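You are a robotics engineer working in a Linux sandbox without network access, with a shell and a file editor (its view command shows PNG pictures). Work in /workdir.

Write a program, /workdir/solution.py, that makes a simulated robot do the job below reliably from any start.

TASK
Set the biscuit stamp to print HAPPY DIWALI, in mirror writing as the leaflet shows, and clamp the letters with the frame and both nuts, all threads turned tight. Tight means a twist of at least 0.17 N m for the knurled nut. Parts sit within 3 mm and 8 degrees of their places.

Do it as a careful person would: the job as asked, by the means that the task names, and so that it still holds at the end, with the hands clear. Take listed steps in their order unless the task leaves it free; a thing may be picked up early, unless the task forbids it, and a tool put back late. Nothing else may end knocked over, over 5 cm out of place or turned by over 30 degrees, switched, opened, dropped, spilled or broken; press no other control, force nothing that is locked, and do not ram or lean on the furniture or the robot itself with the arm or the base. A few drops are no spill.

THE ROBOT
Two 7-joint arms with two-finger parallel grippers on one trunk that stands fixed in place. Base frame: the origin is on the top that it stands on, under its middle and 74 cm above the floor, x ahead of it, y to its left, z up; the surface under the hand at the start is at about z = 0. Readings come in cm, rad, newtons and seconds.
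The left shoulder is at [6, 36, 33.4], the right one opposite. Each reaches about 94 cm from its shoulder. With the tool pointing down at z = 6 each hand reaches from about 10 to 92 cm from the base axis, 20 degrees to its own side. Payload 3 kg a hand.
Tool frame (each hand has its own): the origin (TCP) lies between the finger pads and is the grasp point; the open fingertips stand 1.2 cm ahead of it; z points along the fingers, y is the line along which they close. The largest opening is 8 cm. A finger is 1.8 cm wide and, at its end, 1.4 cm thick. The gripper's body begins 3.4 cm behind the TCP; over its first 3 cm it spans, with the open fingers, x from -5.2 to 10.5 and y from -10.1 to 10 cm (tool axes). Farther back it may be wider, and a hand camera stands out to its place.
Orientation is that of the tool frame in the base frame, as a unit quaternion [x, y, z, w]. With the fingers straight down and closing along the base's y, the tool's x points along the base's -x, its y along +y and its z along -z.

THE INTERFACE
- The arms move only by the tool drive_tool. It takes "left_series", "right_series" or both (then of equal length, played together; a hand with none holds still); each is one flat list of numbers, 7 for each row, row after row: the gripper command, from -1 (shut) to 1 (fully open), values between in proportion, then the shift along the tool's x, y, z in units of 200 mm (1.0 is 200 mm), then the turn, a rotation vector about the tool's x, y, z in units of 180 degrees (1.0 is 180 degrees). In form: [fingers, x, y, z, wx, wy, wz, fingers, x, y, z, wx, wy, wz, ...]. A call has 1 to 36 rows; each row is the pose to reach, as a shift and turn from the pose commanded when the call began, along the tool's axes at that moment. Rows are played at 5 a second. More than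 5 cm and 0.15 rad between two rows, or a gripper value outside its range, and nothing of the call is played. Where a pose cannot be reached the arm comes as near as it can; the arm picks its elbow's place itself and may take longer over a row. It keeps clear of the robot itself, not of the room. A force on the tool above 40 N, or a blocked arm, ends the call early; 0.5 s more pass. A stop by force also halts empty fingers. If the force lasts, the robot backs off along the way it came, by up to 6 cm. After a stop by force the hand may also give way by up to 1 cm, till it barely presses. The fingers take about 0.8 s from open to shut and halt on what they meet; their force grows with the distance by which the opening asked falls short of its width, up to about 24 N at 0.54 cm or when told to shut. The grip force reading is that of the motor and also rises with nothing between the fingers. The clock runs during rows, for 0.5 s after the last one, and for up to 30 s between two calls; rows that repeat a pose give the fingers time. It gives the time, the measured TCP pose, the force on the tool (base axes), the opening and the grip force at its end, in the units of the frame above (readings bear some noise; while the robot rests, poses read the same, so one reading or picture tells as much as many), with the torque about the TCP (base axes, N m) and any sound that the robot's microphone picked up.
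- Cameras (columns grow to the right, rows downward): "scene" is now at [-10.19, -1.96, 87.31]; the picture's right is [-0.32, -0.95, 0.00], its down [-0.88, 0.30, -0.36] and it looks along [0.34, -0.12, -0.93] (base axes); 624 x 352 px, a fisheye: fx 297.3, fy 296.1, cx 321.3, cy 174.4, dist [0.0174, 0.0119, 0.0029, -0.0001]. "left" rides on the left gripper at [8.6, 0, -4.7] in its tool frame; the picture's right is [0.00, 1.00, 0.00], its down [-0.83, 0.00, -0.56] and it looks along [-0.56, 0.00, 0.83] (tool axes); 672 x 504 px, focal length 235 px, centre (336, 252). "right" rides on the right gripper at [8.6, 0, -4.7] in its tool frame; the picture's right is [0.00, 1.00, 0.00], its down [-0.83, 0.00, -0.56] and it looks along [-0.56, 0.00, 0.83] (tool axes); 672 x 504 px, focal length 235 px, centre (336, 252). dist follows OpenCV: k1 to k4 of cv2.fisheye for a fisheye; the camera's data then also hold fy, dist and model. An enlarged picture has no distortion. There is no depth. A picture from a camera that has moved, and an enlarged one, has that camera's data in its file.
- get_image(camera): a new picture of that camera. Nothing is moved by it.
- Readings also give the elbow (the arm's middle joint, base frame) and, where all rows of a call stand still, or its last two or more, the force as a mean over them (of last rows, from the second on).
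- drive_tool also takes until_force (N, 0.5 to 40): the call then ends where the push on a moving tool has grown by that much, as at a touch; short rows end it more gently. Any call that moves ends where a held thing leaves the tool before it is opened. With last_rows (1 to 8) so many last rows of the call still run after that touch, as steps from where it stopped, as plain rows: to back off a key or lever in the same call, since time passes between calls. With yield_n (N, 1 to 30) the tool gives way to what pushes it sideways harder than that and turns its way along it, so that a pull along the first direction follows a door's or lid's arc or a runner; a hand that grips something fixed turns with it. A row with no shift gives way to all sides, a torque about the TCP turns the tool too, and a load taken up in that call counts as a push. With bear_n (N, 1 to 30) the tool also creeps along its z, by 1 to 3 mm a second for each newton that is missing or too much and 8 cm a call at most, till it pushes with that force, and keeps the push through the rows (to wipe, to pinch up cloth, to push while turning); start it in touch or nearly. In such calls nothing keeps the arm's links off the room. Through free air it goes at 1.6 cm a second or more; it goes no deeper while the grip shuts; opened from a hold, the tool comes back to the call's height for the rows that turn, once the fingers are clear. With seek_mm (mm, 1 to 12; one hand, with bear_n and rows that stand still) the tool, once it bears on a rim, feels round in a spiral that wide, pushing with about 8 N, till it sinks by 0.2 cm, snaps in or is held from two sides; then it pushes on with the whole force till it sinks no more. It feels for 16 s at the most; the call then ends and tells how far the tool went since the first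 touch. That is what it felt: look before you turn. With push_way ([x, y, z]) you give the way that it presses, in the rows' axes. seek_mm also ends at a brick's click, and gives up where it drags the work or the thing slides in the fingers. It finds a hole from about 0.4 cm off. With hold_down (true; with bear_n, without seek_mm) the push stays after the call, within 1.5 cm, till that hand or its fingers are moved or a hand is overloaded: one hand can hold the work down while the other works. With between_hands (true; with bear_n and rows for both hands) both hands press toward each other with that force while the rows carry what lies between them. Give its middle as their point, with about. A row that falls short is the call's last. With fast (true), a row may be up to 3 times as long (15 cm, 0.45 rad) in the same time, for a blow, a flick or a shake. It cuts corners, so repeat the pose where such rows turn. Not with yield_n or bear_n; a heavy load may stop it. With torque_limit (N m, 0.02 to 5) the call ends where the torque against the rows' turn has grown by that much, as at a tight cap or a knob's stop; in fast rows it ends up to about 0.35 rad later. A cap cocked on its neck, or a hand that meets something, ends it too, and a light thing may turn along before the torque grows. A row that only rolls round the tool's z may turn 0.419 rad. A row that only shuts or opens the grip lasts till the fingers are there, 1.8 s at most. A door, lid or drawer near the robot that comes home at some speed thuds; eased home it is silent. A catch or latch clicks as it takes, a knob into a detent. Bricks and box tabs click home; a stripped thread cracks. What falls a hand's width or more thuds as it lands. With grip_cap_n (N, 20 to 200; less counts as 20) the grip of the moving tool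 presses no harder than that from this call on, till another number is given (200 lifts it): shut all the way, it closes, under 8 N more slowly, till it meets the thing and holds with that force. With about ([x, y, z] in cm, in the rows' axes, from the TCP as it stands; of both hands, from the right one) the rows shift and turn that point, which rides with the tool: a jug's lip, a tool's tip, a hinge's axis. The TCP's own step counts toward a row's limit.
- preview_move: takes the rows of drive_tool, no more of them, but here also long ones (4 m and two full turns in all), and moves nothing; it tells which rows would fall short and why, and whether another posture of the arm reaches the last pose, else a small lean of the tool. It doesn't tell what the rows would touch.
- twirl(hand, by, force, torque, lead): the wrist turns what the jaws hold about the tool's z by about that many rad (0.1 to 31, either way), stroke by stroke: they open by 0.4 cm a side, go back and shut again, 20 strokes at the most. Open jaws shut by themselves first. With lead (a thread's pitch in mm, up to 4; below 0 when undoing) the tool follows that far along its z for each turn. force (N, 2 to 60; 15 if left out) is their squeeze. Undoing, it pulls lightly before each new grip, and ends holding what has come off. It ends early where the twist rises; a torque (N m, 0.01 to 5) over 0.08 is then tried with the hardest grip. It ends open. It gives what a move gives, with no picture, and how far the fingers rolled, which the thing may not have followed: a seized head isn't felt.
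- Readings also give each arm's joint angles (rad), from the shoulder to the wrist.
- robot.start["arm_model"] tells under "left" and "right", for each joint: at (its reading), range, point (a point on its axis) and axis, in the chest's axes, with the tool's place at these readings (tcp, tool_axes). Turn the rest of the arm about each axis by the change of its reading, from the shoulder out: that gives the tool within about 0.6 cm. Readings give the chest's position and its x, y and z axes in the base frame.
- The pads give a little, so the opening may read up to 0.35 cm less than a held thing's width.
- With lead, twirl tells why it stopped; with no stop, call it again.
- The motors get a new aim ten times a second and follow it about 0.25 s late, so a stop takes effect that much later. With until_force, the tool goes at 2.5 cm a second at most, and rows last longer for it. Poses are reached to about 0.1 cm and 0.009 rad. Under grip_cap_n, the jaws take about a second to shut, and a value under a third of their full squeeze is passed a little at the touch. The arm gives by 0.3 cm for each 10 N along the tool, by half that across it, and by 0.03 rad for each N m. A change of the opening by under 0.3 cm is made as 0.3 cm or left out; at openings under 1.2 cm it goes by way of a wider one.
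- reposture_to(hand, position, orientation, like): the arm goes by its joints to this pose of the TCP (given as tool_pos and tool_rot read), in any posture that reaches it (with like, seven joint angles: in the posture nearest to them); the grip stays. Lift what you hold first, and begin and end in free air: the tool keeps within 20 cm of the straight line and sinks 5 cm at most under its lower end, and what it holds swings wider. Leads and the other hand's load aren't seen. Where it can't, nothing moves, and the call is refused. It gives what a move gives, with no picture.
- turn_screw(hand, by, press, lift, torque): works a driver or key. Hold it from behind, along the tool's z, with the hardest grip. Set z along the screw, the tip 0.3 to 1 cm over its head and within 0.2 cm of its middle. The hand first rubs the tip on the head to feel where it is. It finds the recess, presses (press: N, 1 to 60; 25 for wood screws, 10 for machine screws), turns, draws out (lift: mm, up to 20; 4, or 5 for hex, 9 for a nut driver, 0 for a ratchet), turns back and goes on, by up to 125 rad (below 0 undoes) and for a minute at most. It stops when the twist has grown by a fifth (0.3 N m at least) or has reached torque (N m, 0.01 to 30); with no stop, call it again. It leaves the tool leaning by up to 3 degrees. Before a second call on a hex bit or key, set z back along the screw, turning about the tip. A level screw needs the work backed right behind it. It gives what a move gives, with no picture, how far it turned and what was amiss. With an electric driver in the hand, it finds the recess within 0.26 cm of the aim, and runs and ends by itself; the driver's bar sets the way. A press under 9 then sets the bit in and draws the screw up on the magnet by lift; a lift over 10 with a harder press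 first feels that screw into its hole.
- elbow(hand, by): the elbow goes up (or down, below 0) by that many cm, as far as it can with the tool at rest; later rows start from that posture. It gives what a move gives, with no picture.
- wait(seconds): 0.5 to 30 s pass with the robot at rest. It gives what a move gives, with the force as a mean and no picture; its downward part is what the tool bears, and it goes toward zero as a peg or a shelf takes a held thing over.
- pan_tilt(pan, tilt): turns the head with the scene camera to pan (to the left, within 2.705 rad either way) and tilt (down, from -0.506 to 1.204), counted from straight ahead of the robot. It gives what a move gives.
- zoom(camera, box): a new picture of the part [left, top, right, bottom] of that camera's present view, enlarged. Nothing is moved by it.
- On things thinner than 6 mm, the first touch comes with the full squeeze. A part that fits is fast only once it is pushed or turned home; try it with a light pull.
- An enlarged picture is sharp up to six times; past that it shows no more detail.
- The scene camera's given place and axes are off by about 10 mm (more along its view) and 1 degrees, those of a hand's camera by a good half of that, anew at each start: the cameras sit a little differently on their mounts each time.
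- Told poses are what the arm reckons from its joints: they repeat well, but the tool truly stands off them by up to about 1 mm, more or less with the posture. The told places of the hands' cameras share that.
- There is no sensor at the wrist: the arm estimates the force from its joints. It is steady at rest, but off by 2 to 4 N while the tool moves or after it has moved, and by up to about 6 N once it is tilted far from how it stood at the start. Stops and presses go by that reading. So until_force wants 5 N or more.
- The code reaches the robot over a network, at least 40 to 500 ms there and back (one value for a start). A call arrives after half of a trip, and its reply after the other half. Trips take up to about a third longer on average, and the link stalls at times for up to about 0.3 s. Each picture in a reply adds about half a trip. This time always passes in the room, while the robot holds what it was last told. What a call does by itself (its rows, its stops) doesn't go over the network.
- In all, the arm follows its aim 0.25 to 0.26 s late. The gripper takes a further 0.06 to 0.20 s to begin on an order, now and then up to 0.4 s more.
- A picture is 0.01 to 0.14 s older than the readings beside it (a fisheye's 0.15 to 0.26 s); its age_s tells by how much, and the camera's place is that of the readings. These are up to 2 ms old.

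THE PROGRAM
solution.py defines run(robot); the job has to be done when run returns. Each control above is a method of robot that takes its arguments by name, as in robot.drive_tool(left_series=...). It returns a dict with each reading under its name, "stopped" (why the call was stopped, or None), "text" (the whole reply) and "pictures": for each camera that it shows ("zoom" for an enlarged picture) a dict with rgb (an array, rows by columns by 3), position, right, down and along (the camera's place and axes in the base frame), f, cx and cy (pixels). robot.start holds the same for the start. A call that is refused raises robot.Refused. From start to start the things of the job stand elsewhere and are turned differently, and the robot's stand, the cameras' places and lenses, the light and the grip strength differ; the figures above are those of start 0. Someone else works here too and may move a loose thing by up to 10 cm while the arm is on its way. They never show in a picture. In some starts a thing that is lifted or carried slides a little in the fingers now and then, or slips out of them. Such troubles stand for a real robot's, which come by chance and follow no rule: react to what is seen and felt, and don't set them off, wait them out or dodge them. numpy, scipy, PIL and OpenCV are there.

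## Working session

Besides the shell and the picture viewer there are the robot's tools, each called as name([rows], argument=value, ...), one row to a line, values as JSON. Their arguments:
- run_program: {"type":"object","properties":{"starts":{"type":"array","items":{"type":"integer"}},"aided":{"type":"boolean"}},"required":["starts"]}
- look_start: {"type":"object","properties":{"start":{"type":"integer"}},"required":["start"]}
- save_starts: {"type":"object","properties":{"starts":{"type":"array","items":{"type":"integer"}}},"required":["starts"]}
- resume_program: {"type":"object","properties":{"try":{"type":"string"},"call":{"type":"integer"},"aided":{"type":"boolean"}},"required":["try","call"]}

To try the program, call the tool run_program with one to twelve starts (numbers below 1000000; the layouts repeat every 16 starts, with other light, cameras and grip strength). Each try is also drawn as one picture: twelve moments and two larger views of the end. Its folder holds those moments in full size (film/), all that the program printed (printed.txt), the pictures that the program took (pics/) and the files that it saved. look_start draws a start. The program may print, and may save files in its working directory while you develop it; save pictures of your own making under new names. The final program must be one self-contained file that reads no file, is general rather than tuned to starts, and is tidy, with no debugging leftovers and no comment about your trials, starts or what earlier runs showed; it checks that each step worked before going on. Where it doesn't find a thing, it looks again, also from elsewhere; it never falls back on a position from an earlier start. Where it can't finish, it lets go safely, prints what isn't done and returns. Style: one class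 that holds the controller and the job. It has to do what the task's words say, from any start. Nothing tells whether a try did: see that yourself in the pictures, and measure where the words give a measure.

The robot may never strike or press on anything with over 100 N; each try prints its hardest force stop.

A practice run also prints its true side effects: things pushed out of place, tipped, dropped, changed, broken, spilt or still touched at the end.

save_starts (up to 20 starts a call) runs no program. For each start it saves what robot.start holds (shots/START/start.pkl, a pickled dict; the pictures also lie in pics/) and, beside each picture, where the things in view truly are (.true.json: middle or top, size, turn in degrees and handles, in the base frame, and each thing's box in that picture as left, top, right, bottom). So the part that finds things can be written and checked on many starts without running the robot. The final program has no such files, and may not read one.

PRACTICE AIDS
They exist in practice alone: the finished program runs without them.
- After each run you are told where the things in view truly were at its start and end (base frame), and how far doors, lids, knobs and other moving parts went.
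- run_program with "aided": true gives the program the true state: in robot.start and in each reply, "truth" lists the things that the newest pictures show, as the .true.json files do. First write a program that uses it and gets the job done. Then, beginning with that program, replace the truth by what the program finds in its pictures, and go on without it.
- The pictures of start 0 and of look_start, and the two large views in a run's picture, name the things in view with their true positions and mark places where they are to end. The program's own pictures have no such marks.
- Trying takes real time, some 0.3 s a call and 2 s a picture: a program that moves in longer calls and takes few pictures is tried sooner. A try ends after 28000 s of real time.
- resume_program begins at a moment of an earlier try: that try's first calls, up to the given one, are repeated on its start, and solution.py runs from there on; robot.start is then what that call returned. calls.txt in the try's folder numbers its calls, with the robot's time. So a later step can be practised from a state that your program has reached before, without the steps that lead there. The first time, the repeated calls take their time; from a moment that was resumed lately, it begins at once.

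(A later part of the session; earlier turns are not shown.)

```bash
cd /workdir; cat dev/src/g_job.py
```

```text
    # ------------------------------------------------------------ taking and putting down

    def plan_seating(self, arm, seat, held, width, obstacles):
        plans = []
        for place in seatings(seat):
            goal = self.block @ place @ inverse(held)
            way = [goal, raised(goal, 1.5)]
            stops = [raised(goal, 6.5), goal]
            if seat.kind == "nut":
                stops.append(self.turned(goal, seat, -np.ptp(seat.stroke) / 2))
                way.append(stops[-1])
            if self.room_for_hand(way, width + RELEASE, obstacles).min() > 0.03:
                plan = self.posture(arm, stops, obstacles)
                if plan:
                    plan.place = place
                    plan.cost += 12 * max(0.24 - self.room_for_hand(way, width, obstacles).min(), 0)
                    plans.append(plan)
        return cheapest(plans)

    def plan_pick(self, things, seat):
        """The best way to take one of these things; with a seat, to take it straight there. A grip
        is at hand when a hand already hovers over it and has seen the thing from there."""
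        best, onward = None, {}
        around = {id(thing): self.obstacles([thing]) for thing in things}
        for grip in merge(*(grips_on(thing, bool(seat)) for thing in things), key=lambda grip: grip.cost):
            if best and grip.cost > best.cost - 0.2:
                break
            grip.at_hand = [arm for arm in self.arms
                            if grip.thing.close and alike(arm.aim, grip.stops[0], 3, 0.3)]
            cost, obstacles = grip.cost - len(grip.at_hand), around[id(grip.thing)]
            if (best and cost > best.cost - 1.2
                    or self.room_for_hand([grip.tool], grip.opening, obstacles)[0] < 0.1):
                continue
            lift = grip.stops[1][:3, 3] - grip.tool[:3, 3]
            room = self.room_for_hand([pose(share * lift) @ grip.tool for share in (0.25, 0.6, 1)]
                                      + grip.stops[:1], grip.opening, obstacles).min()
            cost += 4 * max(0.6 - room, 0)
            if room < 0.1 or best and cost > best.cost - 1.2:
                continue
            for arm in grip.at_hand or self.arms:
                plan = self.posture(arm, grip.stops, obstacles)
                if plan and seat:
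                    key = (arm.name, id(grip.thing), *grip.held.round(2).ravel())
                    if key not in onward:
                        onward[key] = self.plan_seating(arm, seat, grip.held, grip.width, obstacles)
                    if not onward[key]:
                        continue
                    plan.cost += onward[key].cost
                if plan:
                    plan.cost, plan.grip, plan.direct = plan.cost + cost, grip, bool(seat)
                    best = cheapest([best, plan])
        return best

    def take(self, plan):
        arm, grip = plan.arm, plan.grip
        self.move(arm, grip.stops[1] if apart(arm.aim, grip.stops[0])[0] < 0.6 else grip.stops[0],
                  grip.opening, rest=0)
        if self.feel(arm, grip.stops[1]) or self.feel(arm, self.true_up(arm, grip.tool), 0.35):
            note("touch", self, arm, grip.tool)
            if apart(self.tool(arm), grip.tool)[0] > 0.3:
                raise RuntimeError(f"the fingers met something at the {name_of(grip.thing)}")
        self.set_fingers(arm, 0.0)
        note("grip", self, arm, grip)
        if not grip.width - (0.25 if plan.direct else 1.0) < self.width(arm) < grip.width + 0.25:
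            self.set_fingers(arm, grip.opening)
            raise RuntimeError(f"the fingers didn't close well on the {name_of(grip.thing)}")
        miss = (inverse(grip.tool) @ self.tool(arm))[:3, 3] * (1, 0, 1)
        arm.load = Record(kind=grip.thing.kind, letter=grip.thing.letter, held=pose(-miss) @ grip.held)
        self.things = [thing for thing in self.things if thing is not grip.thing]
        rows = self.line(arm, grip.stops[1], None, 0.8)
        if self.drive(arm, rows + [(0.0, grip.stops[1] @ pose((0, 0, -k))) for k in (1.2, 2.4, 3.5)]):
            raise RuntimeError(f"the {name_of(grip.thing)} is caught on something")

    def release(self, arm, opening):
        arm.load = None
        self.set_fingers(arm, opening)
        self.move(arm, raised(arm.aim, 2.0), step=0.7, rest=0)
        self.move(arm, raised(arm.aim, 3.5))

    def resting_tool(self, load):
        """The tool, over the origin, that sets the load on the table as upright as can be."""
        tools = [fingers_down(0, pitch * DEG) for pitch in range(-36, 58, 2)]
        tools = [raised(tool, -lowest(load.kind, tool @ load.held)) for tool in tools]
        lifts = np.maximum(0.15 - self.room_for_hand(tools, 4, boxes(np.eye(4), [TABLE])), 0)
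        centre = corners_of(load.kind, np.eye(4)).mean(0) * (0, 0, 0.7)
        unrest = [carry(tool @ load.held, centre)[2] + 0.6 * tilt_of(tool @ load.held) for tool in tools]
        best = np.argmin(unrest + 3 * lifts)
        return raised(tools[best], lifts[best])

    def plan_put_down(self, arm):
        """A way to a free spot of the table. A part that will lie there needs room to be stood up."""
        load, resting, plans = arm.load, self.resting_tool(arm.load), []
        obstacles, low, tall = self.obstacles(), self.low_obstacles(), self.tall_obstacles()
        spots = np.array([(x, y, 6, 0) for x, y in product(range(14, 62, 2), range(-40, 41, 2))])
        free = (np.minimum(gap(spots[:, None] - (0, 0, 5, 0), low, 10),
                           10 if load.kind == "frame" else 5.5)
                + 0.5 * np.minimum(gap(spots[:, None] + (0, 0, 6, 0), tall, 12), 11)
                - 0.02 * np.linalg.norm(spots[:, :2] - arm.aim[:2, 3], axis=1)
                - 0.04 * np.linalg.norm(spots[:, :2] - (28, 0), axis=1))
        for x, y in spots[np.argsort(-free)[:200:5], :2]:
            for yaw in range(0, 360, 30):
                goal = level(x, y, 0, yaw * DEG) @ resting
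                place = goal @ load.held
                plan = (gap(carry_balls(place, OUTSIDES[load.kind]), low) > 0.8
                        and self.room_for_hand([goal], 4, obstacles)[0] > 0.1
                        and self.posture(arm, [raised(goal, 6), goal], obstacles))
                if plan and tilt_of(place) > 35 * DEG:
                    stops = next(grips_on(Record(kind=load.kind, place=place), False)).stops
                    plan.cost += 4 * (self.room_for_hand(stops, 4, low).min() < 1.2 or not any(
                        self.posture(either, stops, obstacles) for either in self.arms))
                plans.append(plan)
            if any(plan and plan.cost < 3 for plan in plans):
                break
        return cheapest(plans)

    def put_down(self, arm):
        load, plan = arm.load, self.plan_put_down(arm)
        if not plan:
            raise RuntimeError(f"no room to put the {name_of(load)} down")
        self.travel(plan)
        goal = plan.stops[1]
        self.move(arm, raised(goal, 2.0), rest=0)
        self.feel(arm, raised(goal, -0.5), 0.2, 6)
        thing = Record(kind=load.kind, letter=load.letter, place=self.tool(arm) @ load.held,
                       close=False, quality=0)
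        self.release(arm, self.width(arm) + 1.6)
        self.things.append(thing)
        self.look_around(arm, middle_of(thing), 8)

    def drag_out(self, thing):
        """Slides a part that is hemmed in toward free room, with the shut fingers on its top."""
        obstacles, middle = self.obstacles([thing]), middle_of(thing)
        top = corners_of(thing.kind, thing.place)[:, 2].max()
        balls = carry_balls(raised(thing.place, 0.3), OUTSIDES[thing.kind])
        rim = balls[balls[:, 2] > middle[2]]
        ways = [np.array([np.cos(angle), np.sin(angle), 0, 0]) for angle in np.arange(16) * np.pi / 8]
        way = max(ways, key=lambda way: sum(gap(rim * (1, 1, 0, 1) + (0, 0, top - 0.15, 0) + way * far,
                                                obstacles, far) / far for far in (0.7, 1.5, 3.5)))[:3]
        plans = []
        for arm, yaw in product(self.arms, range(0, 360, 30)):
            touch = level(*middle[:2] + 0.6 * way[:2]) @ pinch(yaw * DEG, 0, top)
            stops = [raised(touch, 5), touch, pose(3.8 * way) @ touch]
            room = self.room_for_hand(stops, 0, obstacles).min()
            plans.append(self.posture(arm, stops, obstacles) if room > 0 else None)
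            if plans[-1]:
                plans[-1].cost -= 4 * min(room, 0.5)
        plan = cheapest(plans)
        if not plan:
            raise RuntimeError(f"the {name_of(thing)} is out of reach")
        arm = plan.arm
        self.travel(plan)
        if not thing.close:
            self.move(arm, plan.stops[0], 5.0)
            return self.look_around(arm, middle, 8)
        self.move(arm, raised(plan.stops[1], 1.2), 0.0, rest=4)
        if self.feel(arm, raised(plan.stops[1], -0.5), 0.15, 6):
            self.move(arm, raised(arm.aim, -0.15))
            self.feel(arm, pose(3.8 * way) @ arm.aim, 0.3, 15)
        self.release(arm, 0.0)
        self.move(arm, arm.aim, 5.0)
        self.look_around(arm, middle + 2 * way, 8)

    def candidates(self, seat):
        """Loose things that suit the seat, or else tiles whose letter can't be read as they lie."""
        def suiting(letter):
            return [thing for thing in self.things if (thing.kind, thing.letter) == (seat.kind, letter)]

        def known():
            return suiting(seat.letter) or suiting(None)

        if not known():
            self.survey()
        if not known():
            self.search(seat.kind, known)
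        if not known():
            raise RuntimeError(f"no {name_of(seat)} is to be found")
        return known()

    def fetch(self, seat):
        """Gets a part for the seat into a hand, moving it first if need be; gives the arm."""
        self.empty_hands()
        for _ in range(16):
            things = self.candidates(seat)
            plan = (things[0].letter == seat.letter and self.plan_pick(things, seat)
                    or self.plan_pick(things, None))
            note("plan", self, plan)
            if not plan:
                self.drag_out(max(things, key=lambda thing: thing.close))
            elif not plan.grip.at_hand:
                self.travel(plan)
                self.move(plan.arm, plan.stops[0], max(plan.grip.opening, 3.0))
                self.look_around(plan.arm, middle_of(plan.grip.thing), 10 if seat.kind == "frame" else 8)
            else:
                self.take(plan)
                if plan.direct:
                    return plan.arm
                self.put_down(plan.arm)
        raise RuntimeError(f"the {name_of(seat)} can't be got hold of")

    # ------------------------------------------------------------ the job

    def turned(self, tool, seat, angle):
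        stud = level(*carry(self.block, seat.place[:3, 3]))
        return stud @ level(0, 0, 0, angle) @ inverse(stud) @ tool

    def insert(self, arm, seat):
        """Lowers the load into its seat, feeling for the way in; tells whether it went home."""
        load, entry = arm.load, ENTRY[seat.kind]
        plan = self.plan_seating(arm, seat, load.held, self.width(arm), self.obstacles())
        if not plan:
            return False
        self.travel(plan)
        for offsets in SEARCH_OFFSETS:
            self.move(arm, raised(self.block @ plan.place @ inverse(load.held), 4.9 - seat.place[2, 3]),
                      rest=2)
            self.measure_load(arm)
            self.locate_block(arm, carry(self.block, seat.place[:3, 3] * (0.6, 0.4, 1)))
            goal = self.block @ plan.place @ inverse(load.held)
            if self.room_for_hand([goal], self.width(arm) + RELEASE, self.obstacles())[0] < -0.15:
                return False
            for offset in offsets:
                shifted = pose(self.block[:3, :2] @ offset) @ goal
                over = max(self.tool(arm)[2, 3] - goal[2, 3], entry + 0.3)
                self.move(arm, raised(shifted, over))
                if over < entry + 0.6 or not self.feel(arm, raised(shifted, entry + 0.3), 0.3, 6):
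                    self.move(arm, self.true_up(arm, raised(shifted, entry + 0.3)))
                    self.feel(arm, raised(arm.aim, -entry - 0.6), 0.12, 6, 0.45)
                height = self.tool(arm)[2, 3] - goal[2, 3]
                note("insert", self, arm, offset, height, shifted)
                if height < min(entry / 2, 0.3):
                    return True
                self.move(arm, raised(arm.aim, 0.3), rest=0)
        return False

    def fill(self, seat):
        """Brings the right part to a seat and checks that it is there."""
        arm = self.fetch(seat)
        if not self.insert(arm, seat):
            raise RuntimeError(f"the {name_of(seat)} didn't go into its place")
        if seat.kind == "nut":
            self.move(arm, self.turned(arm.aim, seat, -np.ptp(seat.stroke) / 2))
        self.seated.append(seat)
        self.release(arm, self.width(arm) + RELEASE)
        self.lost_at, self.inspected = None, False
        if not self.in_place(self.locate_block(arm, carry(self.block, seat.place[:3, 3])), seat):
            raise RuntimeError(f"the {name_of(seat)} doesn't show in its place")

    def inspect(self):
        """Looks at the stamp from above. A part that shows from no side counts as missing."""
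        middle, missing = carry(self.block, (0, 0, BLOCK_TOP)), self.seated
        for yaws in ((150, 180, 210), (60, 90, 120), (240, 270, 300)):
            arm = missing and self.vantage(self.arms, middle, yaws, 17)
            if arm:
                view = self.locate_block(arm, middle)
                missing = [seat for seat in missing if not self.in_place(view, seat)]
        if missing is self.seated and missing:
            raise RuntimeError("the stamp can't be looked at")
        self.seated = [seat for seat in self.seated if not among(seat, missing)]
        self.inspected = True

    def nut_tool(self, seat, yaw, pitch=0.0):
        return self.block @ level(*seat.place[:2, 3]) @ pinch(yaw, pitch, NUT_HOME + 0.27)

    def plan_tightening(self, seat, far):
        """Postures for the hand that turns a nut and for the one that steadies the other nut."""
        obstacles, plans = self.obstacles(), []
        cage = self.nut_tool(far, far.outward, -20 * DEG)
        sweep = [self.nut_tool(seat, yaw) for yaw in np.linspace(*seat.stroke, 3)]
        for arm, order in product(self.arms, (1, -1)):
            jobs = [(arm, [raised(sweep[1], 6), sweep[1]] + sweep), (self.other(arm), [raised(cage, 6), cage])]
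            first, second = jobs[::order]
            first = self.posture(*first, obstacles)
            second = first and self.posture(*second, obstacles, self.body_balls(first.arm, first.joints))
            if second:
                turn, hold = [first, second][::order]
                plans.append(Record(turn=turn, hold=hold, cost=turn.cost + hold.cost))
        return cheapest(plans)

    def nut_height(self, arm, seat):
        """How far a nut is still from home, as the hand's camera sees it."""
        view = self.locate_block(arm, carry(self.block, seat.place[:3, 3] * (0.8, 1, 1)))
        offset = self.seen_offset(view, seat)
        if offset is None or offset > 0.25:
            raise RuntimeError("the nut doesn't show on its stud")
        return offset + NUT_START - NUT_HOME

    def straddle(self, arm, seat, yaw, pitch):
        """Lowers the open fingers around a nut on its stud."""
        self.move(arm, arm.aim, NUT_CLEAR + 0.2)
        self.nut_height(arm, seat)
        goal = self.nut_tool(seat, yaw, pitch)
        self.move(arm, raised(goal, 2.2))
        if self.feel(arm, self.true_up(arm, goal), 0.25) and apart(self.tool(arm), goal)[0] > 0.2:
            raise RuntimeError("the fingers met something at the nut")

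    def run_down(self, arm, seat, at_yaw):
        """Spins a nut down in strokes with a light grip, until it is all but home."""
        sweep = [at_yaw(yaw) for yaw in np.linspace(*seat.stroke, 4)]
        stroke = ([(NUT_CLEAR, tool) for tool in sweep[::-1] + sweep[:1]]
                  + [(NUT_HELD, tool) for tool in sweep + sweep[-1:]])
        before = np.inf
        while True:
            height = self.nut_height(arm, seat)
            count = int((height - 0.02) / THREAD * 2 * np.pi / np.ptp(seat.stroke))
            if count < 4:
                return
            if height > before - 0.03:
                raise RuntimeError("the nut doesn't go down its thread")
            self.move(arm, sweep[-1], NUT_HELD)
            for done in range(0, count, 3):
                if self.drive(arm, stroke * min(count - done, 3)) or self.width(arm) < NUT_HELD + 0.08:
                    raise RuntimeError("the turning hand has lost the nut")
            self.set_fingers(arm, NUT_CLEAR)
            self.move(arm, at_yaw(seat.stroke.mean()))
            before = height

    def twist_home(self, arm, seat, at_yaw):
        """Turns a nut until the wrist has twice felt the twist. The fingers stay square to the
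        block, so that the nut can't roll out of them."""
        firm = 0
        for _ in range(16):
            self.move(arm, at_yaw(seat.outward + 0.3), NUT_CLEAR)
            self.readings = self.robot.twirl(hand=arm.name, by=0.6, lead=THREAD * 10, torque=TIGHT)
            arm.aim, arm.opening = self.tool(arm), self.width(arm)
            stopped = self.readings["stopped"]
            note("twirl", firm, self.read(self.other(arm), "force"), stopped)
            if stopped and "torque" not in stopped:
                raise RuntimeError(f"the turning hand was stopped: {stopped}")
            firm += bool(stopped)
            if firm == 2:
                return
        raise RuntimeError("the nut doesn't come tight")

    def tighten(self, seat):
        """Turns a nut tight, while the other hand keeps the block from turning along."""
        far = NUT_SEATS[seat is NUT_SEATS[0]]
        plan = self.plan_tightening(seat, far)
        if not plan:
            raise RuntimeError("the hands can't both get at the nuts")
        arm, holder = plan.turn.arm, plan.hold.arm
        self.travel(plan.hold)
        self.straddle(holder, far, far.outward, -20 * DEG)
        self.set_fingers(holder, NUT_CLEAR - 0.2)
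        self.swing(arm, plan.turn.joints[0])
        self.straddle(arm, seat, seat.stroke.mean(), 0.0)
        centred = arm.aim

        def at_yaw(yaw):
            return centred @ level(0, 0, 0, seat.stroke.mean() - yaw)

        self.set_fingers(arm, NUT_HELD)
        self.set_fingers(arm, NUT_CLEAR)
        self.run_down(arm, seat, at_yaw)
        self.twist_home(arm, seat, at_yaw)
        self.move(arm, centred, NUT_CLEAR + 0.2)
        self.release(arm, arm.opening)
        if self.nut_height(arm, seat) > 0.12:
            raise RuntimeError("the nut has jammed above the frame")
        self.tight.append(seat)
        self.inspected = False
        self.park(arm)
        self.release(holder, NUT_CLEAR + 0.2)

    def prepare(self):
        self.robot.pan_tilt(pan=0.0, tilt=1.0)
        view = self.survey()
        block_seen = self.block
        for arm in self.arms:
            self.calibrate(arm)
        self.calibrate_head(view, block_seen)
        self.things = []
        self.survey()
        self.calibrated = True

    def clear_hands(self):
        """Lifts both hands off the work and takes them out of the way."""
        for arm in self.arms:
            if arm.aim[2, 3] < 9:
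                if not arm.load and self.width(arm) > 0.3:
                    self.set_fingers(arm, max(arm.opening, min(self.width(arm) + RELEASE, 8)))
                self.move(arm, raised(arm.aim, 9.5 - arm.aim[2, 3]), step=1.0)
        for arm in sorted(self.arms, key=lambda arm: -arm.aim[2, 3]):
            self.park(arm)

    def empty_hands(self):
        for arm in self.arms:
            if arm.load:
                self.put_down(arm)

    def steps_left(self):
        """What is still to do, in the leaflet's order, as (description, action)."""
        def placing(seats):
            return [(f"placing the {name_of(seat)}", partial(self.fill, seat))
                    for seat in seats if not among(seat, self.seated)]

        check = [] if self.inspected else [("checking the stamp", self.inspect)]
        tightening = [("tightening a nut", partial(self.tighten, seat))
                      for seat in NUT_SEATS[::-1] if not among(seat, self.tight)]
        return ([] if self.calibrated else [("finding the parts", self.prepare)]) + (
            placing(TILE_SEATS) + (check + placing([FRAME_SEAT])) * len(placing([FRAME_SEAT]))
            + placing(NUT_SEATS) + (tightening or check))

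    def recover(self):
        self.clear_hands()
        if self.calibrated:
            self.survey()
            self.empty_hands()
            if not self.inspected:
                self.inspect()

    def attempt(self, name, action):
        note("step", self, name)
        self.last_plan = None
        try:
            action()
            return True
        except (RuntimeError, self.robot.Refused) as trouble:
            print(f"While {name}: {trouble}.")
            self.failed_plans += filter(None, [self.last_plan])
            return False

    def work(self):
        self.attempt("raising the hands", self.rise)
        setbacks = 0
        while self.steps_left() and setbacks < 6:
            if setbacks:
                self.attempt("sorting things out", self.recover)
            done = all(self.attempt(*step) for step in self.steps_left()[:1])
            setbacks = 0 if done else setbacks + 1
        for step in (self.clear_hands, self.empty_hands, self.clear_hands):
            any(self.attempt("taking the hands away", step) for _ in range(3))
        left = [name for name, _ in self.steps_left()]
        print("Not done: " + ", ".join(left) + "." if left else "The stamp is set and clamped.")


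def run(robot):
    Stamper(robot).work()
```

```bash
cd /workdir; cat dev/src/a_geometry.py dev/src/b_robot.py dev/src/c_parts.py
```

```text
"""Sets a biscuit stamp to print HAPPY DIWALI and clamps it with its frame and two nuts.

Lengths are in cm, angles in rad. A pose is a 4 x 4 matrix. A part is a convex prism,
given by its lower and its upper ring of corners.
"""
from functools import partial
from heapq import heappop, heappush, merge
from itertools import product
from types import SimpleNamespace as Record

import cv2
import numpy as np
from scipy.spatial.transform import Rotation

DEG = np.pi / 180
HANDS = ("left", "right")


def note(*what):
    pass


# ---------------------------------------------------------------- geometry

def pose(at=(0, 0, 0), turn=(0, 0, 0)):
    out = np.eye(4)
    out[:3, :3] = cv2.Rodrigues(np.asarray(turn, float))[0]
    out[:3, 3] = at
    return out


def level(x, y, z=0.0, yaw=0.0):
    return pose((x, y, z), (0, 0, yaw))


def inverse(place):
    out = np.eye(4)
    out[:3, :3] = place[:3, :3].T
    out[:3, 3] = -place[:3, :3].T @ place[:3, 3]
    return out


def carry(place, points):
    return np.asarray(points, float) @ place[:3, :3].T + place[:3, 3]


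def raised(place, height):
    return pose((0, 0, height)) @ place


def yaw_of(place):
    return np.arctan2(place[1, 0], place[0, 0])


def tilt_of(place):
    return np.arccos(np.clip(place[2, 2], -1, 1))


def turn_between(one, other):
    return Rotation.from_matrix(one[:3, :3].T @ other[:3, :3]).as_rotvec()


def apart(one, other):
    """Distance and angle between two poses."""
    return np.linalg.norm(one[:3, 3] - other[:3, 3]), np.linalg.norm(turn_between(one, other))


def alike(one, other, distance, angle):
    return (np.linalg.norm(one[:3, 3] - other[:3, 3]) < distance
            and np.linalg.norm(turn_between(one, other)) < angle)


def fingers_down(yaw, pitch=0.0):
    """A tool that points down with its camera toward yaw; a positive pitch lifts the camera."""
    return level(0, 0, 0, yaw) @ pose(turn=(np.pi, 0, 0)) @ pose(turn=(0, pitch, 0))


def prism(outline, low, high):
    return np.stack([np.c_[outline, np.full(len(outline), z)] for z in (low, high)])


def slab(half_x, half_y, low, high, x=0.0, y=0.0):
    corners = np.array([(-1, -1), (1, -1), (1, 1), (-1, 1)]) * (half_x, half_y) + (x, y)
    return prism(corners, low, high)


def disc(radius, low, high, x=0.0, y=0.0, sides=24):
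    angles = np.arange(sides) * 2 * np.pi / sides
    return prism(np.c_[x + radius * np.cos(angles), y + radius * np.sin(angles)], low, high)


def skin(part, step):
    """Points spread over the faces of a four-sided part."""
    corners = part[:, [[0, 1], [3, 2]]]
    sides = corners[1, 0, 0], corners[0, 1, 0], corners[0, 0, 1]
    ticks = [np.linspace(0, 1, int(np.linalg.norm(side - part[0, 0]) / step) + 2) for side in sides]
    grid = np.array([p for p in product(*ticks) if min(p) == 0 or max(p) == 1])
    return np.einsum("ni,nj,nk,ijkl->nl", *np.stack([1 - grid.T, grid.T], 2), corners)


def boxes(place, parts, rounding=0.0):
    """Obstacles, one row each: middle, axes, half sizes, the radius of the edges, and whether
    it is round about its z."""
    low = np.array([part.min((0, 1)) for part in parts])
    high = np.array([part.max((0, 1)) for part in parts])
    return np.c_[carry(place, (low + high) / 2), np.tile(place[:3, :3].ravel(), (len(parts), 1)),
                 np.maximum((high - low) / 2 - rounding, 0), np.full(len(parts), rounding),
                 [len(part[0]) > 4 for part in parts]]


def ball_boxes(balls):
    return np.c_[balls[:, :3], np.tile(np.eye(3).ravel(), (len(balls), 1)),
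                 np.zeros((len(balls), 3)), balls[:, 3], np.zeros(len(balls))]


def gap(balls, obstacles, enough=3.0):
    """Room between each set of balls (..., n, xyzr) and the obstacles, up to enough."""
    flat = balls.reshape(-1, 4)
    room = np.full(len(flat), float(enough))
    axes = obstacles[:, 3:12].reshape(-1, 3, 3)
    extent = np.einsum("nij,nj->ni", abs(axes), obstacles[:, 12:15]) + obstacles[:, 15:16] + enough
    low, high = flat[:, :3] - flat[:, 3:], flat[:, :3] + flat[:, 3:]
    near = ((obstacles[:, :3] + extent > low.min(0)) & (obstacles[:, :3] - extent < high.max(0)))
    for k in np.flatnonzero(near.all(1)):
        offset = abs((flat[:, :3] - obstacles[k, :3]) @ axes[k])
        if obstacles[k, 16]:
            offset[:, :2] = np.hypot(offset[:, :1], offset[:, 1:2]) * (1, 0)
        beyond = offset - obstacles[k, 12:15]
        outside = np.maximum(beyond, 0)
        distance = np.sqrt(np.einsum("ij,ij->i", outside, outside))
        inside = distance == 0
        distance[inside] = beyond[inside].max(1)
        room = np.minimum(room, distance - obstacles[k, 15] - flat[:, 3])
    return room.reshape(balls.shape[:-1]).min(-1)


def with_radius(points, radius):
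    return np.c_[points, np.full(len(points), radius)]


def carry_balls(place, balls):
    return np.c_[carry(place, balls[:, :3]), balls[:, 3]]



def cheapest(plans):
    return min(filter(None, plans), key=lambda plan: plan.cost, default=None)


def among(item, items):
    return any(item is other for other in items)

# ---------------------------------------------------------------- the robot's build

UPPER_ARM = np.array([8.25, 0, 31.6])
FOREARM = np.array([-8.25, 0, 38.4])
WRIST = np.array([-8.8, 0, 20.7])
FINGERTIP = 1.2
FINGER_HALF_WIDTH = 0.9
HAND_CAMERA = pose((8.6, 0, -4.7), (0, -34.1 * DEG, 0)) @ level(0, 0, 0, 90 * DEG)
HAND_PICTURE = np.array([672, 504])
HAND_FOCUS = 235

# Balls (x, y, z, radius) that cover the links: shoulder, upper arm, both halves of the
# forearm, wrist and flange.
LINK_BALLS = [np.array(balls, float) for balls in (
    [(0, -7, 0, 6.5), (0, 7, 0, 6.5), (0, 0, 0, 6.5), (0, -2.5, -7, 6.3), (0, 0, -14, 6)],
    [(0, 0, 8, 6.5), (0, 0, 14, 6), (0, 0, 20, 6), (3, 1.5, 26, 6.3), (8.25, -5.3, 31.6, 6.3),
     (8.25, 5.3, 31.6, 6.3), (8.25, 0, 31.6, 6.3)],
    [(-5, -1.5, 5.5, 6.3), (-8.25, 0, 11, 6), (-8.25, 0, 16, 5.8)],
    [(0, 3.5, -19, 4.5), (0, 7, -14, 3.5), (0, 8.5, -9.5, 3.5), (0, 8.5, -5, 4), (0, 8, 0, 5.2),
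     (0, 4, 0, 5.2)],
    [(0, 0, 0, 5.5), (-4.4, 0, 0, 5), (-8.8, 0, -3.5, 5), (-8.8, 0, 2, 4.8)],
    [(0, 0, -13, 4.7), (0, -6, -12.5, 3), (0, 6, -12.5, 3)])]
ARM_POST = [disc(7, -7, 19)]
ARM_FOOT = [slab(8, 9.5, -2, 3, x=-7.5), slab(6, 6.5, 0, 12, x=-8)]
MAST = [slab(2.2, 2.2, 0, 45, x=-1), slab(9, 5, 40, 95, x=-7), slab(8.5, 3, 9.3, 11.7, x=-1.5)]
MAST_FOOT = [slab(5, 5, -5, 10)]
CAMERA_MOUNT = prism(np.array([(2, -2.4), (10.2, -2.4), (10.2, 2.4), (2, 2.4)]), -7.5, -3.6)
CAMERA_MOUNT[1, 1:3, ::2] = 9.7, -5.5
HAND_BODY = [slab(2.2, 10.1, -5.5, -3.6), slab(3.2, 10.2, -10, -5.5), CAMERA_MOUNT,
             slab(0.95, 3, -8.5, -4.85, x=-3.95)]

# The robot lets no hand come nearer than this to the posts of its arms.
KEEP_OUT = [disc(9.72, 3.0, 16, 6.56, side * 35.38) for side in (1, -1)]


def finger_parts(opening):
    parts = []
    for side in (1, -1):
        shank = slab(1.0, 0.7, -3.6, -0.9, y=side * (opening / 2 + 1.0))
        shank[0, :, 1] += side * 1.0
        parts += [slab(FINGER_HALF_WIDTH, 0.7, -0.9, FINGERTIP, y=side * (opening / 2 + 0.7)),
                  shank]
    return parts


BODY_BALLS = with_radius(np.vstack([skin(part, 1.8) for part in HAND_BODY]), 0.4)
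FINGER_BALLS = with_radius(np.vstack([skin(part, step) for part, step in
                                      zip(finger_parts(0)[:2], (0.4, 1.1))]), 0.0)


def hand_balls(opening):
    finger = FINGER_BALLS + (0, opening / 2, 0, 0)
    return np.vstack([finger, finger * (1, -1, 1, 1), BODY_BALLS])


def rough_hand_balls(opening):
    y = opening / 2
    return np.array([(0, k * 3.5, -6.8, 3.7) for k in range(-2, 3)] + [
        (5.5, 0, -5.5, 2.8), (8.4, 0, -5.5, 3.0), (-3.5, 0, -6.5, 2.5), (0, y + 0.7, 0.1, 1.4),
        (0, -y - 0.7, 0.1, 1.4), (0, y + 1.5, -2.3, 1.3), (0, -y - 1.5, -2.3, 1.3)])


def spin(axis, angles):
    """Rotation matrices about y (axis 1) or z (axis 2)."""
    i, j = (axis + 1) % 3, (axis + 2) % 3
    out = np.zeros(np.shape(angles) + (3, 3))
    out[..., axis, axis] = 1
    out[..., i, i] = out[..., j, j] = np.cos(angles)
    out[..., j, i] = np.sin(angles)
    out[..., i, j] = -out[..., j, i]
    return out


def link_frames(arm, joints):
    """Axes and origin of each link in LINK_BALLS, for rows of joint angles."""
    q = (np.atleast_2d(joints) * arm.signs).T
    turret = spin(2, q[0])
    upper = turret @ spin(1, q[1]) @ spin(2, q[2])
    fore = upper @ spin(1, q[3])
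    roll = fore @ spin(2, q[4])
    bend = roll @ spin(1, q[5])
    shoulder = np.tile(arm.shoulder, (q.shape[1], 1))
    elbow = shoulder + upper @ UPPER_ARM
    wrist = elbow + fore @ FOREARM
    return [(turret, shoulder), (upper, shoulder), (fore, elbow), (roll, wrist), (bend, wrist),
            (bend @ spin(2, q[6]), wrist + bend @ WRIST)]


def riding(frame, balls):
    axes, origin = frame
    points = balls[:, :3] @ axes.transpose(0, 2, 1) + origin[:, None]
    return np.concatenate([points, np.broadcast_to(balls[:, 3:], points.shape[:2] + (1,))], 2)


def arm_balls(arm, frames, links=range(6)):
    return np.concatenate([riding(frames[k], LINK_BALLS[k] * (1, arm.signs[0], 1, 1))
                           for k in links], 1)


def solve_arm(arm, tool):
    """Joint angles that put the tool there, for a sweep of the last joint."""
    q7 = np.arange(*arm.limits[6], 0.04) * arm.signs[6]
    bend = tool[:3, :3] @ spin(2, -q7)
    span = np.einsum("nji,nj->ni", bend, tool[:3, 3] - bend @ WRIST - arm.shoulder)
    upper, fore = np.linalg.norm(UPPER_ARM), np.linalg.norm(FOREARM)
    straight = np.arctan2(UPPER_ARM[0], UPPER_ARM[2]) - np.arctan2(FOREARM[0], FOREARM[2])
    with np.errstate(invalid="ignore"):
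        q4 = straight + np.arccos(((span ** 2).sum(1) - upper ** 2 - fore ** 2) / (2 * upper * fore))
        along = (spin(1, -q4) @ UPPER_ARM + FOREARM)
        swing = np.arccos(along[:, 2] / np.hypot(span[:, 0], span[:, 2]))
    found = []
    for side in (1, -1):
        q6 = np.arctan2(-span[:, 0], span[:, 2]) + side * swing
        seen = np.einsum("nij,nj->ni", spin(1, q6), span) * np.sign(along[:, :1])
        q5 = np.arctan2(-seen[:, 1], seen[:, 0])
        m = bend @ spin(1, -q6) @ spin(2, -q5) @ spin(1, -q4)
        for s in (1, -1):
            found.append(np.c_[np.arctan2(s * m[:, 1, 2], s * m[:, 0, 2]),
                               s * np.arccos(np.clip(m[:, 2, 2], -1, 1)),
                               np.arctan2(s * m[:, 2, 1], -s * m[:, 2, 0]), q4, q5, q6, q7])
    joints = np.vstack(found) * arm.signs
    joints = joints[np.isfinite(joints).all(1)]
    joints = (joints - arm.limits[:, 0]) % (2 * np.pi) + arm.limits[:, 0]
    return joints[limit_room(arm, joints) > 0.03]


def limit_room(arm, joints):
    return np.minimum(joints - arm.limits[:, 0], arm.limits[:, 1] - joints).min(-1)


def tool_of(arm, joints):
    axes, origin = link_frames(arm, joints)[-1]
    out = pose(origin[0])
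    out[:3, :3] = axes[0]
    return out


def awkwardness(arm, joints):
    """Low for a posture with the elbow up and every joint well inside its range."""
    tight = np.maximum(0.35 - limit_room(arm, joints), 0)
    bent_back = np.maximum(0.1 - joints[..., 5], 0)
    return 0.25 * (joints[..., 2] ** 2 + joints[..., 4] ** 2) + 25 * tight ** 2 + 5 * bent_back



# ---------------------------------------------------------------- the things of the job

BLOCK_TOP = 2.4
POCKET_FLOOR = 1.8
STUD_TIP = 3.7
STUD_SPACING = 14.4
NUT_START = 3.4
NUT_HOME = 2.8
THREAD = 0.1
TIGHT = 0.22
TILE_TOP = 2.4
TRAY_FLOOR = 0.4

# Where each part belongs in the block's frame, in the leaflet's order. A part's origin is the
# middle of its underside. A nut's stroke runs between the yaws that keep the fingers off the tiles.
TILE_SEATS = [Record(kind="tile", letter=letter,
                     place=level(((len(word) - 1) / 2 - k) * 1.76, row, POCKET_FLOOR))
              for word, row in (("HAPPY", 2.2), ("DIWALI", -2.2)) for k, letter in enumerate(word)]
FRAME_SEAT = Record(kind="frame", letter=None, place=level(0, 0, BLOCK_TOP))
NUT_SEATS = [Record(kind="nut", letter=None, place=level(side * STUD_SPACING / 2, 0, NUT_START),
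                    outward=np.arctan2(0, side), stroke=np.array(yaws) * DEG)
             for side, yaws in ((1, (42, -18)), (-1, (198, 138)))]

# How far above its seat a part begins to be guided, and the shifts to try when it catches there.
ENTRY = {"tile": BLOCK_TOP - POCKET_FLOOR, "frame": 1.5, "nut": STUD_TIP - NUT_START}
SEARCH_OFFSETS = [[(0, 0), (0.09, 0), (-0.09, 0)],
                  [(0, 0.08), (0, -0.08), (0.18, 0), (-0.18, 0)],
                  [(0.1, 0.1), (-0.1, 0.1), (-0.1, -0.1), (0.1, -0.1), (0.28, 0), (-0.28, 0)]]

# How far the hand may lean to take a part; the steep leans only serve to move it out of a tight spot.
PITCHES = (0, 10, -10, 20, -20, 30, -30, 40)
STEEP_PITCHES = (-34, -38, 46, 49, 52, 55, 57)

# Openings: how much the fingers open to let go, and how wide they stand on and off a nut.
RELEASE = 0.7
NUT_HELD = 2.15
NUT_CLEAR = 3.05

# The mirrored letters, as the middle lines of their strokes.
STROKES = {
    "A": [[(-.49, -.6), (0, .6), (.49, -.6)], [(-.33, -.21), (.33, -.21)]],
    "D": [[(.4, -.6), (.4, .6), (-.08, .6), (-.45, .3), (-.45, -.3), (-.08, -.6), (.4, -.6)]],
    "E": [[(-.42, .6), (.39, .6), (.39, -.6), (-.42, -.6)], [(.39, 0), (-.3, 0)]],
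    "H": [[(-.41, -.6), (-.41, .6)], [(.41, -.6), (.41, .6)], [(-.41, 0), (.41, 0)]],
    "I": [[(0, -.6), (0, .6)]],
    "L": [[(.39, .6), (.39, -.6), (-.42, -.6)]],
    "P": [[(.4, -.6), (.4, .6), (-.14, .6), (-.43, .42), (-.43, .1), (-.14, -.08), (.4, -.08)]],
    "T": [[(-.48, .6), (.48, .6)], [(0, .6), (0, -.6)]],
    "W": [[(-.54, .6), (-.29, -.6), (0, .25), (.29, -.6), (.54, .6)]],
    "Y": [[(-.47, .6), (0, 0), (.47, .6)], [(0, 0), (0, -.6)]]}


def stroke(start, end):
    heading = np.arctan2(end[1] - start[1], end[0] - start[0])
    angles = heading + np.pi * np.r_[1.5:2.6:1 / 3, 0.5:1.6:1 / 3]
    ring = 0.105 * np.c_[np.cos(angles), np.sin(angles)]
    return prism(ring + np.repeat([end, start], 4, 0), 2.13, 2.43)


def outline_model(parts, colour, step, facing=False):
    """Points along the edges of the parts; the colour channel is higher inside than outside."""
    points, along = [], []
    for low, high in parts:
        for a, b in zip(np.r_[low, high, low],
                        np.r_[np.roll(low, 1, 0), np.roll(high, 1, 0), high]):
            length = np.linalg.norm(b - a)
            count = max(round(length / step), int(length > 0.05))
            points += [a + (b - a) * (k + 0.5) / count for k in range(count)]
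            along += [(b - a) / max(length, 0.05)] * count
    return Record(parts=parts, colour=colour, facing=facing, points=np.array(points),
                  along=np.array(along))


def tray_walls(half_x):
    return ([slab(half_x, 0.2, 0, 1.4, y=side * 11.3) for side in (1, -1)]
            + [slab(0.2, 11.5, 0, 1.4, x=side * (half_x - 0.2)) for side in (1, -1)]
            + [slab(half_x, 11.5, -1, TRAY_FLOOR)])


SOLIDS = {
    "tile": [slab(0.75, 1.2, 0.05, 0.58), slab(0.75, 0.95, 0.58, 2.1), slab(0.55, 0.72, 2.1, TILE_TOP)],
    "nut": [disc(1.25, 0, 1.05)],
    "frame": [slab(6.2, 1.14, 0, 0.4), slab(1.55, 0.44, 0.4, 1.4)] + [
        part for side in (1, -1) for part in (slab(6.2, 0.47, 0, 0.4, y=side * 3.73),
                                              slab(0.425, 4.2, 0, 0.4, x=side * 5.775),
                                              slab(1.3, 1.5, 0, 0.4, x=side * 7.3))]}
OUTSIDES = {
    "tile": with_radius(np.vstack([skin(part, 1.0) for part in SOLIDS["tile"][:2]]), 0.0),
    "nut": with_radius(disc(1.25, 0, 1.05, sides=10).reshape(-1, 3), 0.0),
    "frame": with_radius(np.vstack([skin(part, 2.0)[::2] for part in SOLIDS["frame"]]), 0.0)}
TABLE = slab(150, 150, -50, 0)
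BLOCK_SOLIDS = [slab(8.8, 4.6, 0, BLOCK_TOP)] + [
    slab(0.3, 0.3, BLOCK_TOP, STUD_TIP, x=seat.place[0, 3]) for seat in NUT_SEATS]
RAILS = [slab(0.45, 4.7, 0, 1.6, x=side * 3.05, y=5.65) for side in (1, -1)]
TRAYS = [Record(half=(half_x, 11.5), solids=tray_walls(half_x) + extras,
                outline=outline_model([slab(half_x - 0.1, 11.4, 1.3, 1.4)], "red", 0.4))
         for half_x, extras in ((9.25, []), (10.75, RAILS))]
LEAF = slab(21, 0.3, 0, 28.2)
LEAVES = [pose((0, side * 9.65, 0), (side * 20 * DEG, 0, 0)) for side in (1, -1)]
LEAFLET_PARTS = [carry(leaf, LEAF) for leaf in LEAVES]

RAIL_OUTLINE = outline_model(RAILS, "any", 0.4)
LEAFLET_OUTLINE = outline_model([carry(LEAVES[1], slab(21, 0.02, 0, 28.2))], "red", 1.0)
BLOCK_OUTLINE = outline_model(BLOCK_SOLIDS[:1], "yellow", 0.25)
ROUGH_BLOCK_OUTLINE = outline_model(BLOCK_SOLIDS[:1], "wood", 0.5)
POCKET_OUTLINE = outline_model([slab(0.805, 1.24, BLOCK_TOP, BLOCK_TOP, *seat.place[:2, 3])
                                for seat in TILE_SEATS], "dark", 0.4, facing=True)
OUTLINES = {"tile": [outline_model(SOLIDS["tile"][:2], "any", 0.15)],
            "nut": [outline_model([disc(1.235, 0, 1.02)], "brass", 0.3),
                    outline_model([disc(0.33, 1.02, 1.02, sides=12)], "dark", 0.3)],
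            "frame": [outline_model(SOLIDS["frame"], "teal", 0.3)]}
HELD_NUT = [outline_model([disc(1.233, 1.02, 1.02, sides=48)], "brass", 0.15),
            outline_model([disc(0.33, 1.02, 1.02)], "any", 0.08), OUTLINES["nut"][0]]
LETTERS = {letter: outline_model([stroke(a, b) for line in lines for a, b in zip(line, line[1:])],
                                 "red", 0.12) for letter, lines in STROKES.items()}

# The turns in which a part can come to rest, each with the degrees of yaw that look different.
RESTS = {"tile": [((0, 0, 0), 180), ((0, 90 * DEG, 0), 360), ((99 * DEG, 0, 0), 360),
                  ((np.pi, 0, 0), 180)],
         "nut": [((0, 0, 0), 10), ((90 * DEG, 0, 0), 360)]}


def outlines_of(thing):
    return OUTLINES[thing.kind] + ([LETTERS[thing.letter]] if thing.letter else [])


def corners_of(kind, place):
    return carry(place, np.vstack([part.reshape(-1, 3) for part in SOLIDS[kind]]))


def lowest(kind, place):
    return corners_of(kind, place)[:, 2].min()


def middle_of(thing):
    corners = corners_of(thing.kind, thing.place)
    return (corners.min(0) + corners.max(0)) / 2


def name_of(thing):
    return f"{thing.letter or ''} {thing.kind}".strip()


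def pinch(yaw, pitch, height):
    """A tool over the origin with the lowest edge of its fingertips at that height."""
    lift = FINGER_HALF_WIDTH * abs(np.sin(pitch)) + 0.5 * np.cos(pitch)
    return raised(fingers_down(yaw, pitch), height + lift) @ pose((0, 0, 0.5 - FINGERTIP))


def grips_on(thing, square):
    """Ways to take a part, best first: square to it, as its seat needs, or any that will move it."""
    tile, upright = thing.kind == "tile", tilt_of(thing.place) < 30 * DEG
    if upright:
        stand = thing.place
        step, heights = {"tile": (180 if square else 10, (0.85, 1.15, 1.5) + (1.75,) * (not square)),
                         "nut": (10, (0.2, 0.58)), "frame": (180 if square else 90, (0.6,))}[thing.kind]
        ways = [(yaw + 90 * (thing.kind == "frame"), pitch, shift, abs(pitch) / 20 + (tile and yaw % 90 > 0))
                for yaw, pitch, shift in product(range(0, 360, step), PITCHES + STEEP_PITCHES * (not square),
                                                 (-0.25, 0.25) if square and tile else (0,))]
        ways += [(yaw, pitch, -np.sign(pitch) * (0.45 if tile else 0.2), cost + 0.7)
                 for yaw, pitch, _, cost in ways if pitch in STEEP_PITCHES]
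    elif square:
        return
    else:
        # A fallen part is best taken aslant from its top end, so that it can be stood up.
        heading = thing.place[:2, 2 if abs(thing.place[2, 2]) < 0.8 else 0]
        stand = level(*middle_of(thing)[:2], lowest(thing.kind, thing.place),
                      np.arctan2(heading[1], heading[0]))
        heights = 0.2, 0.6, 0.95
        ways = [(180, 45, -0.5 * tile, 0), (180, 38, -0.5 * tile, 0.5)] + [
            (yaw, pitch, 0, 8 + abs(pitch) / 20)
            for yaw, pitch in product(range(0, 360, 15), PITCHES + STEEP_PITCHES)]
    corners = corners_of(thing.kind, inverse(stand) @ thing.place)
    for cost, yaw, pitch, shift, height, play in sorted(
            (cost + 1.5 * (height - heights[0] + 1 - play), *way, height, play)
            for (*way, cost), height, play in product(ways, heights, (1.0, 0.55))):
        heading = level(0, 0, 0, yaw * DEG)
        tool = heading @ level(shift, 0) @ pinch(0, pitch * DEG, height)
        width = 2 * abs(corners[corners[:, 2] > height] @ tool[:3, 1]).max()
        place = thing.place @ heading if upright and thing.kind == "nut" else thing.place
        tool = stand @ tool
        above = raised(tool @ pose((0, 0, -3)), 0.4) if pitch > 45 else raised(tool, 2.5)
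        yield Record(thing=thing, tool=tool, held=inverse(tool) @ place, width=width, cost=cost,
                     opening=width + play, stops=[above @ pose((0, 0, -3.5)), above, tool])


def seatings(seat):
    """The poses, in the block's frame, in which a part may go to its seat."""
    turns = [0, np.pi] if seat.letter in (None, "H", "I") else [0]
    start = seat.stroke.mean() if seat.kind == "nut" else 0
    return [seat.place @ level(0, 0, 0, start + turn) for turn in turns]
```

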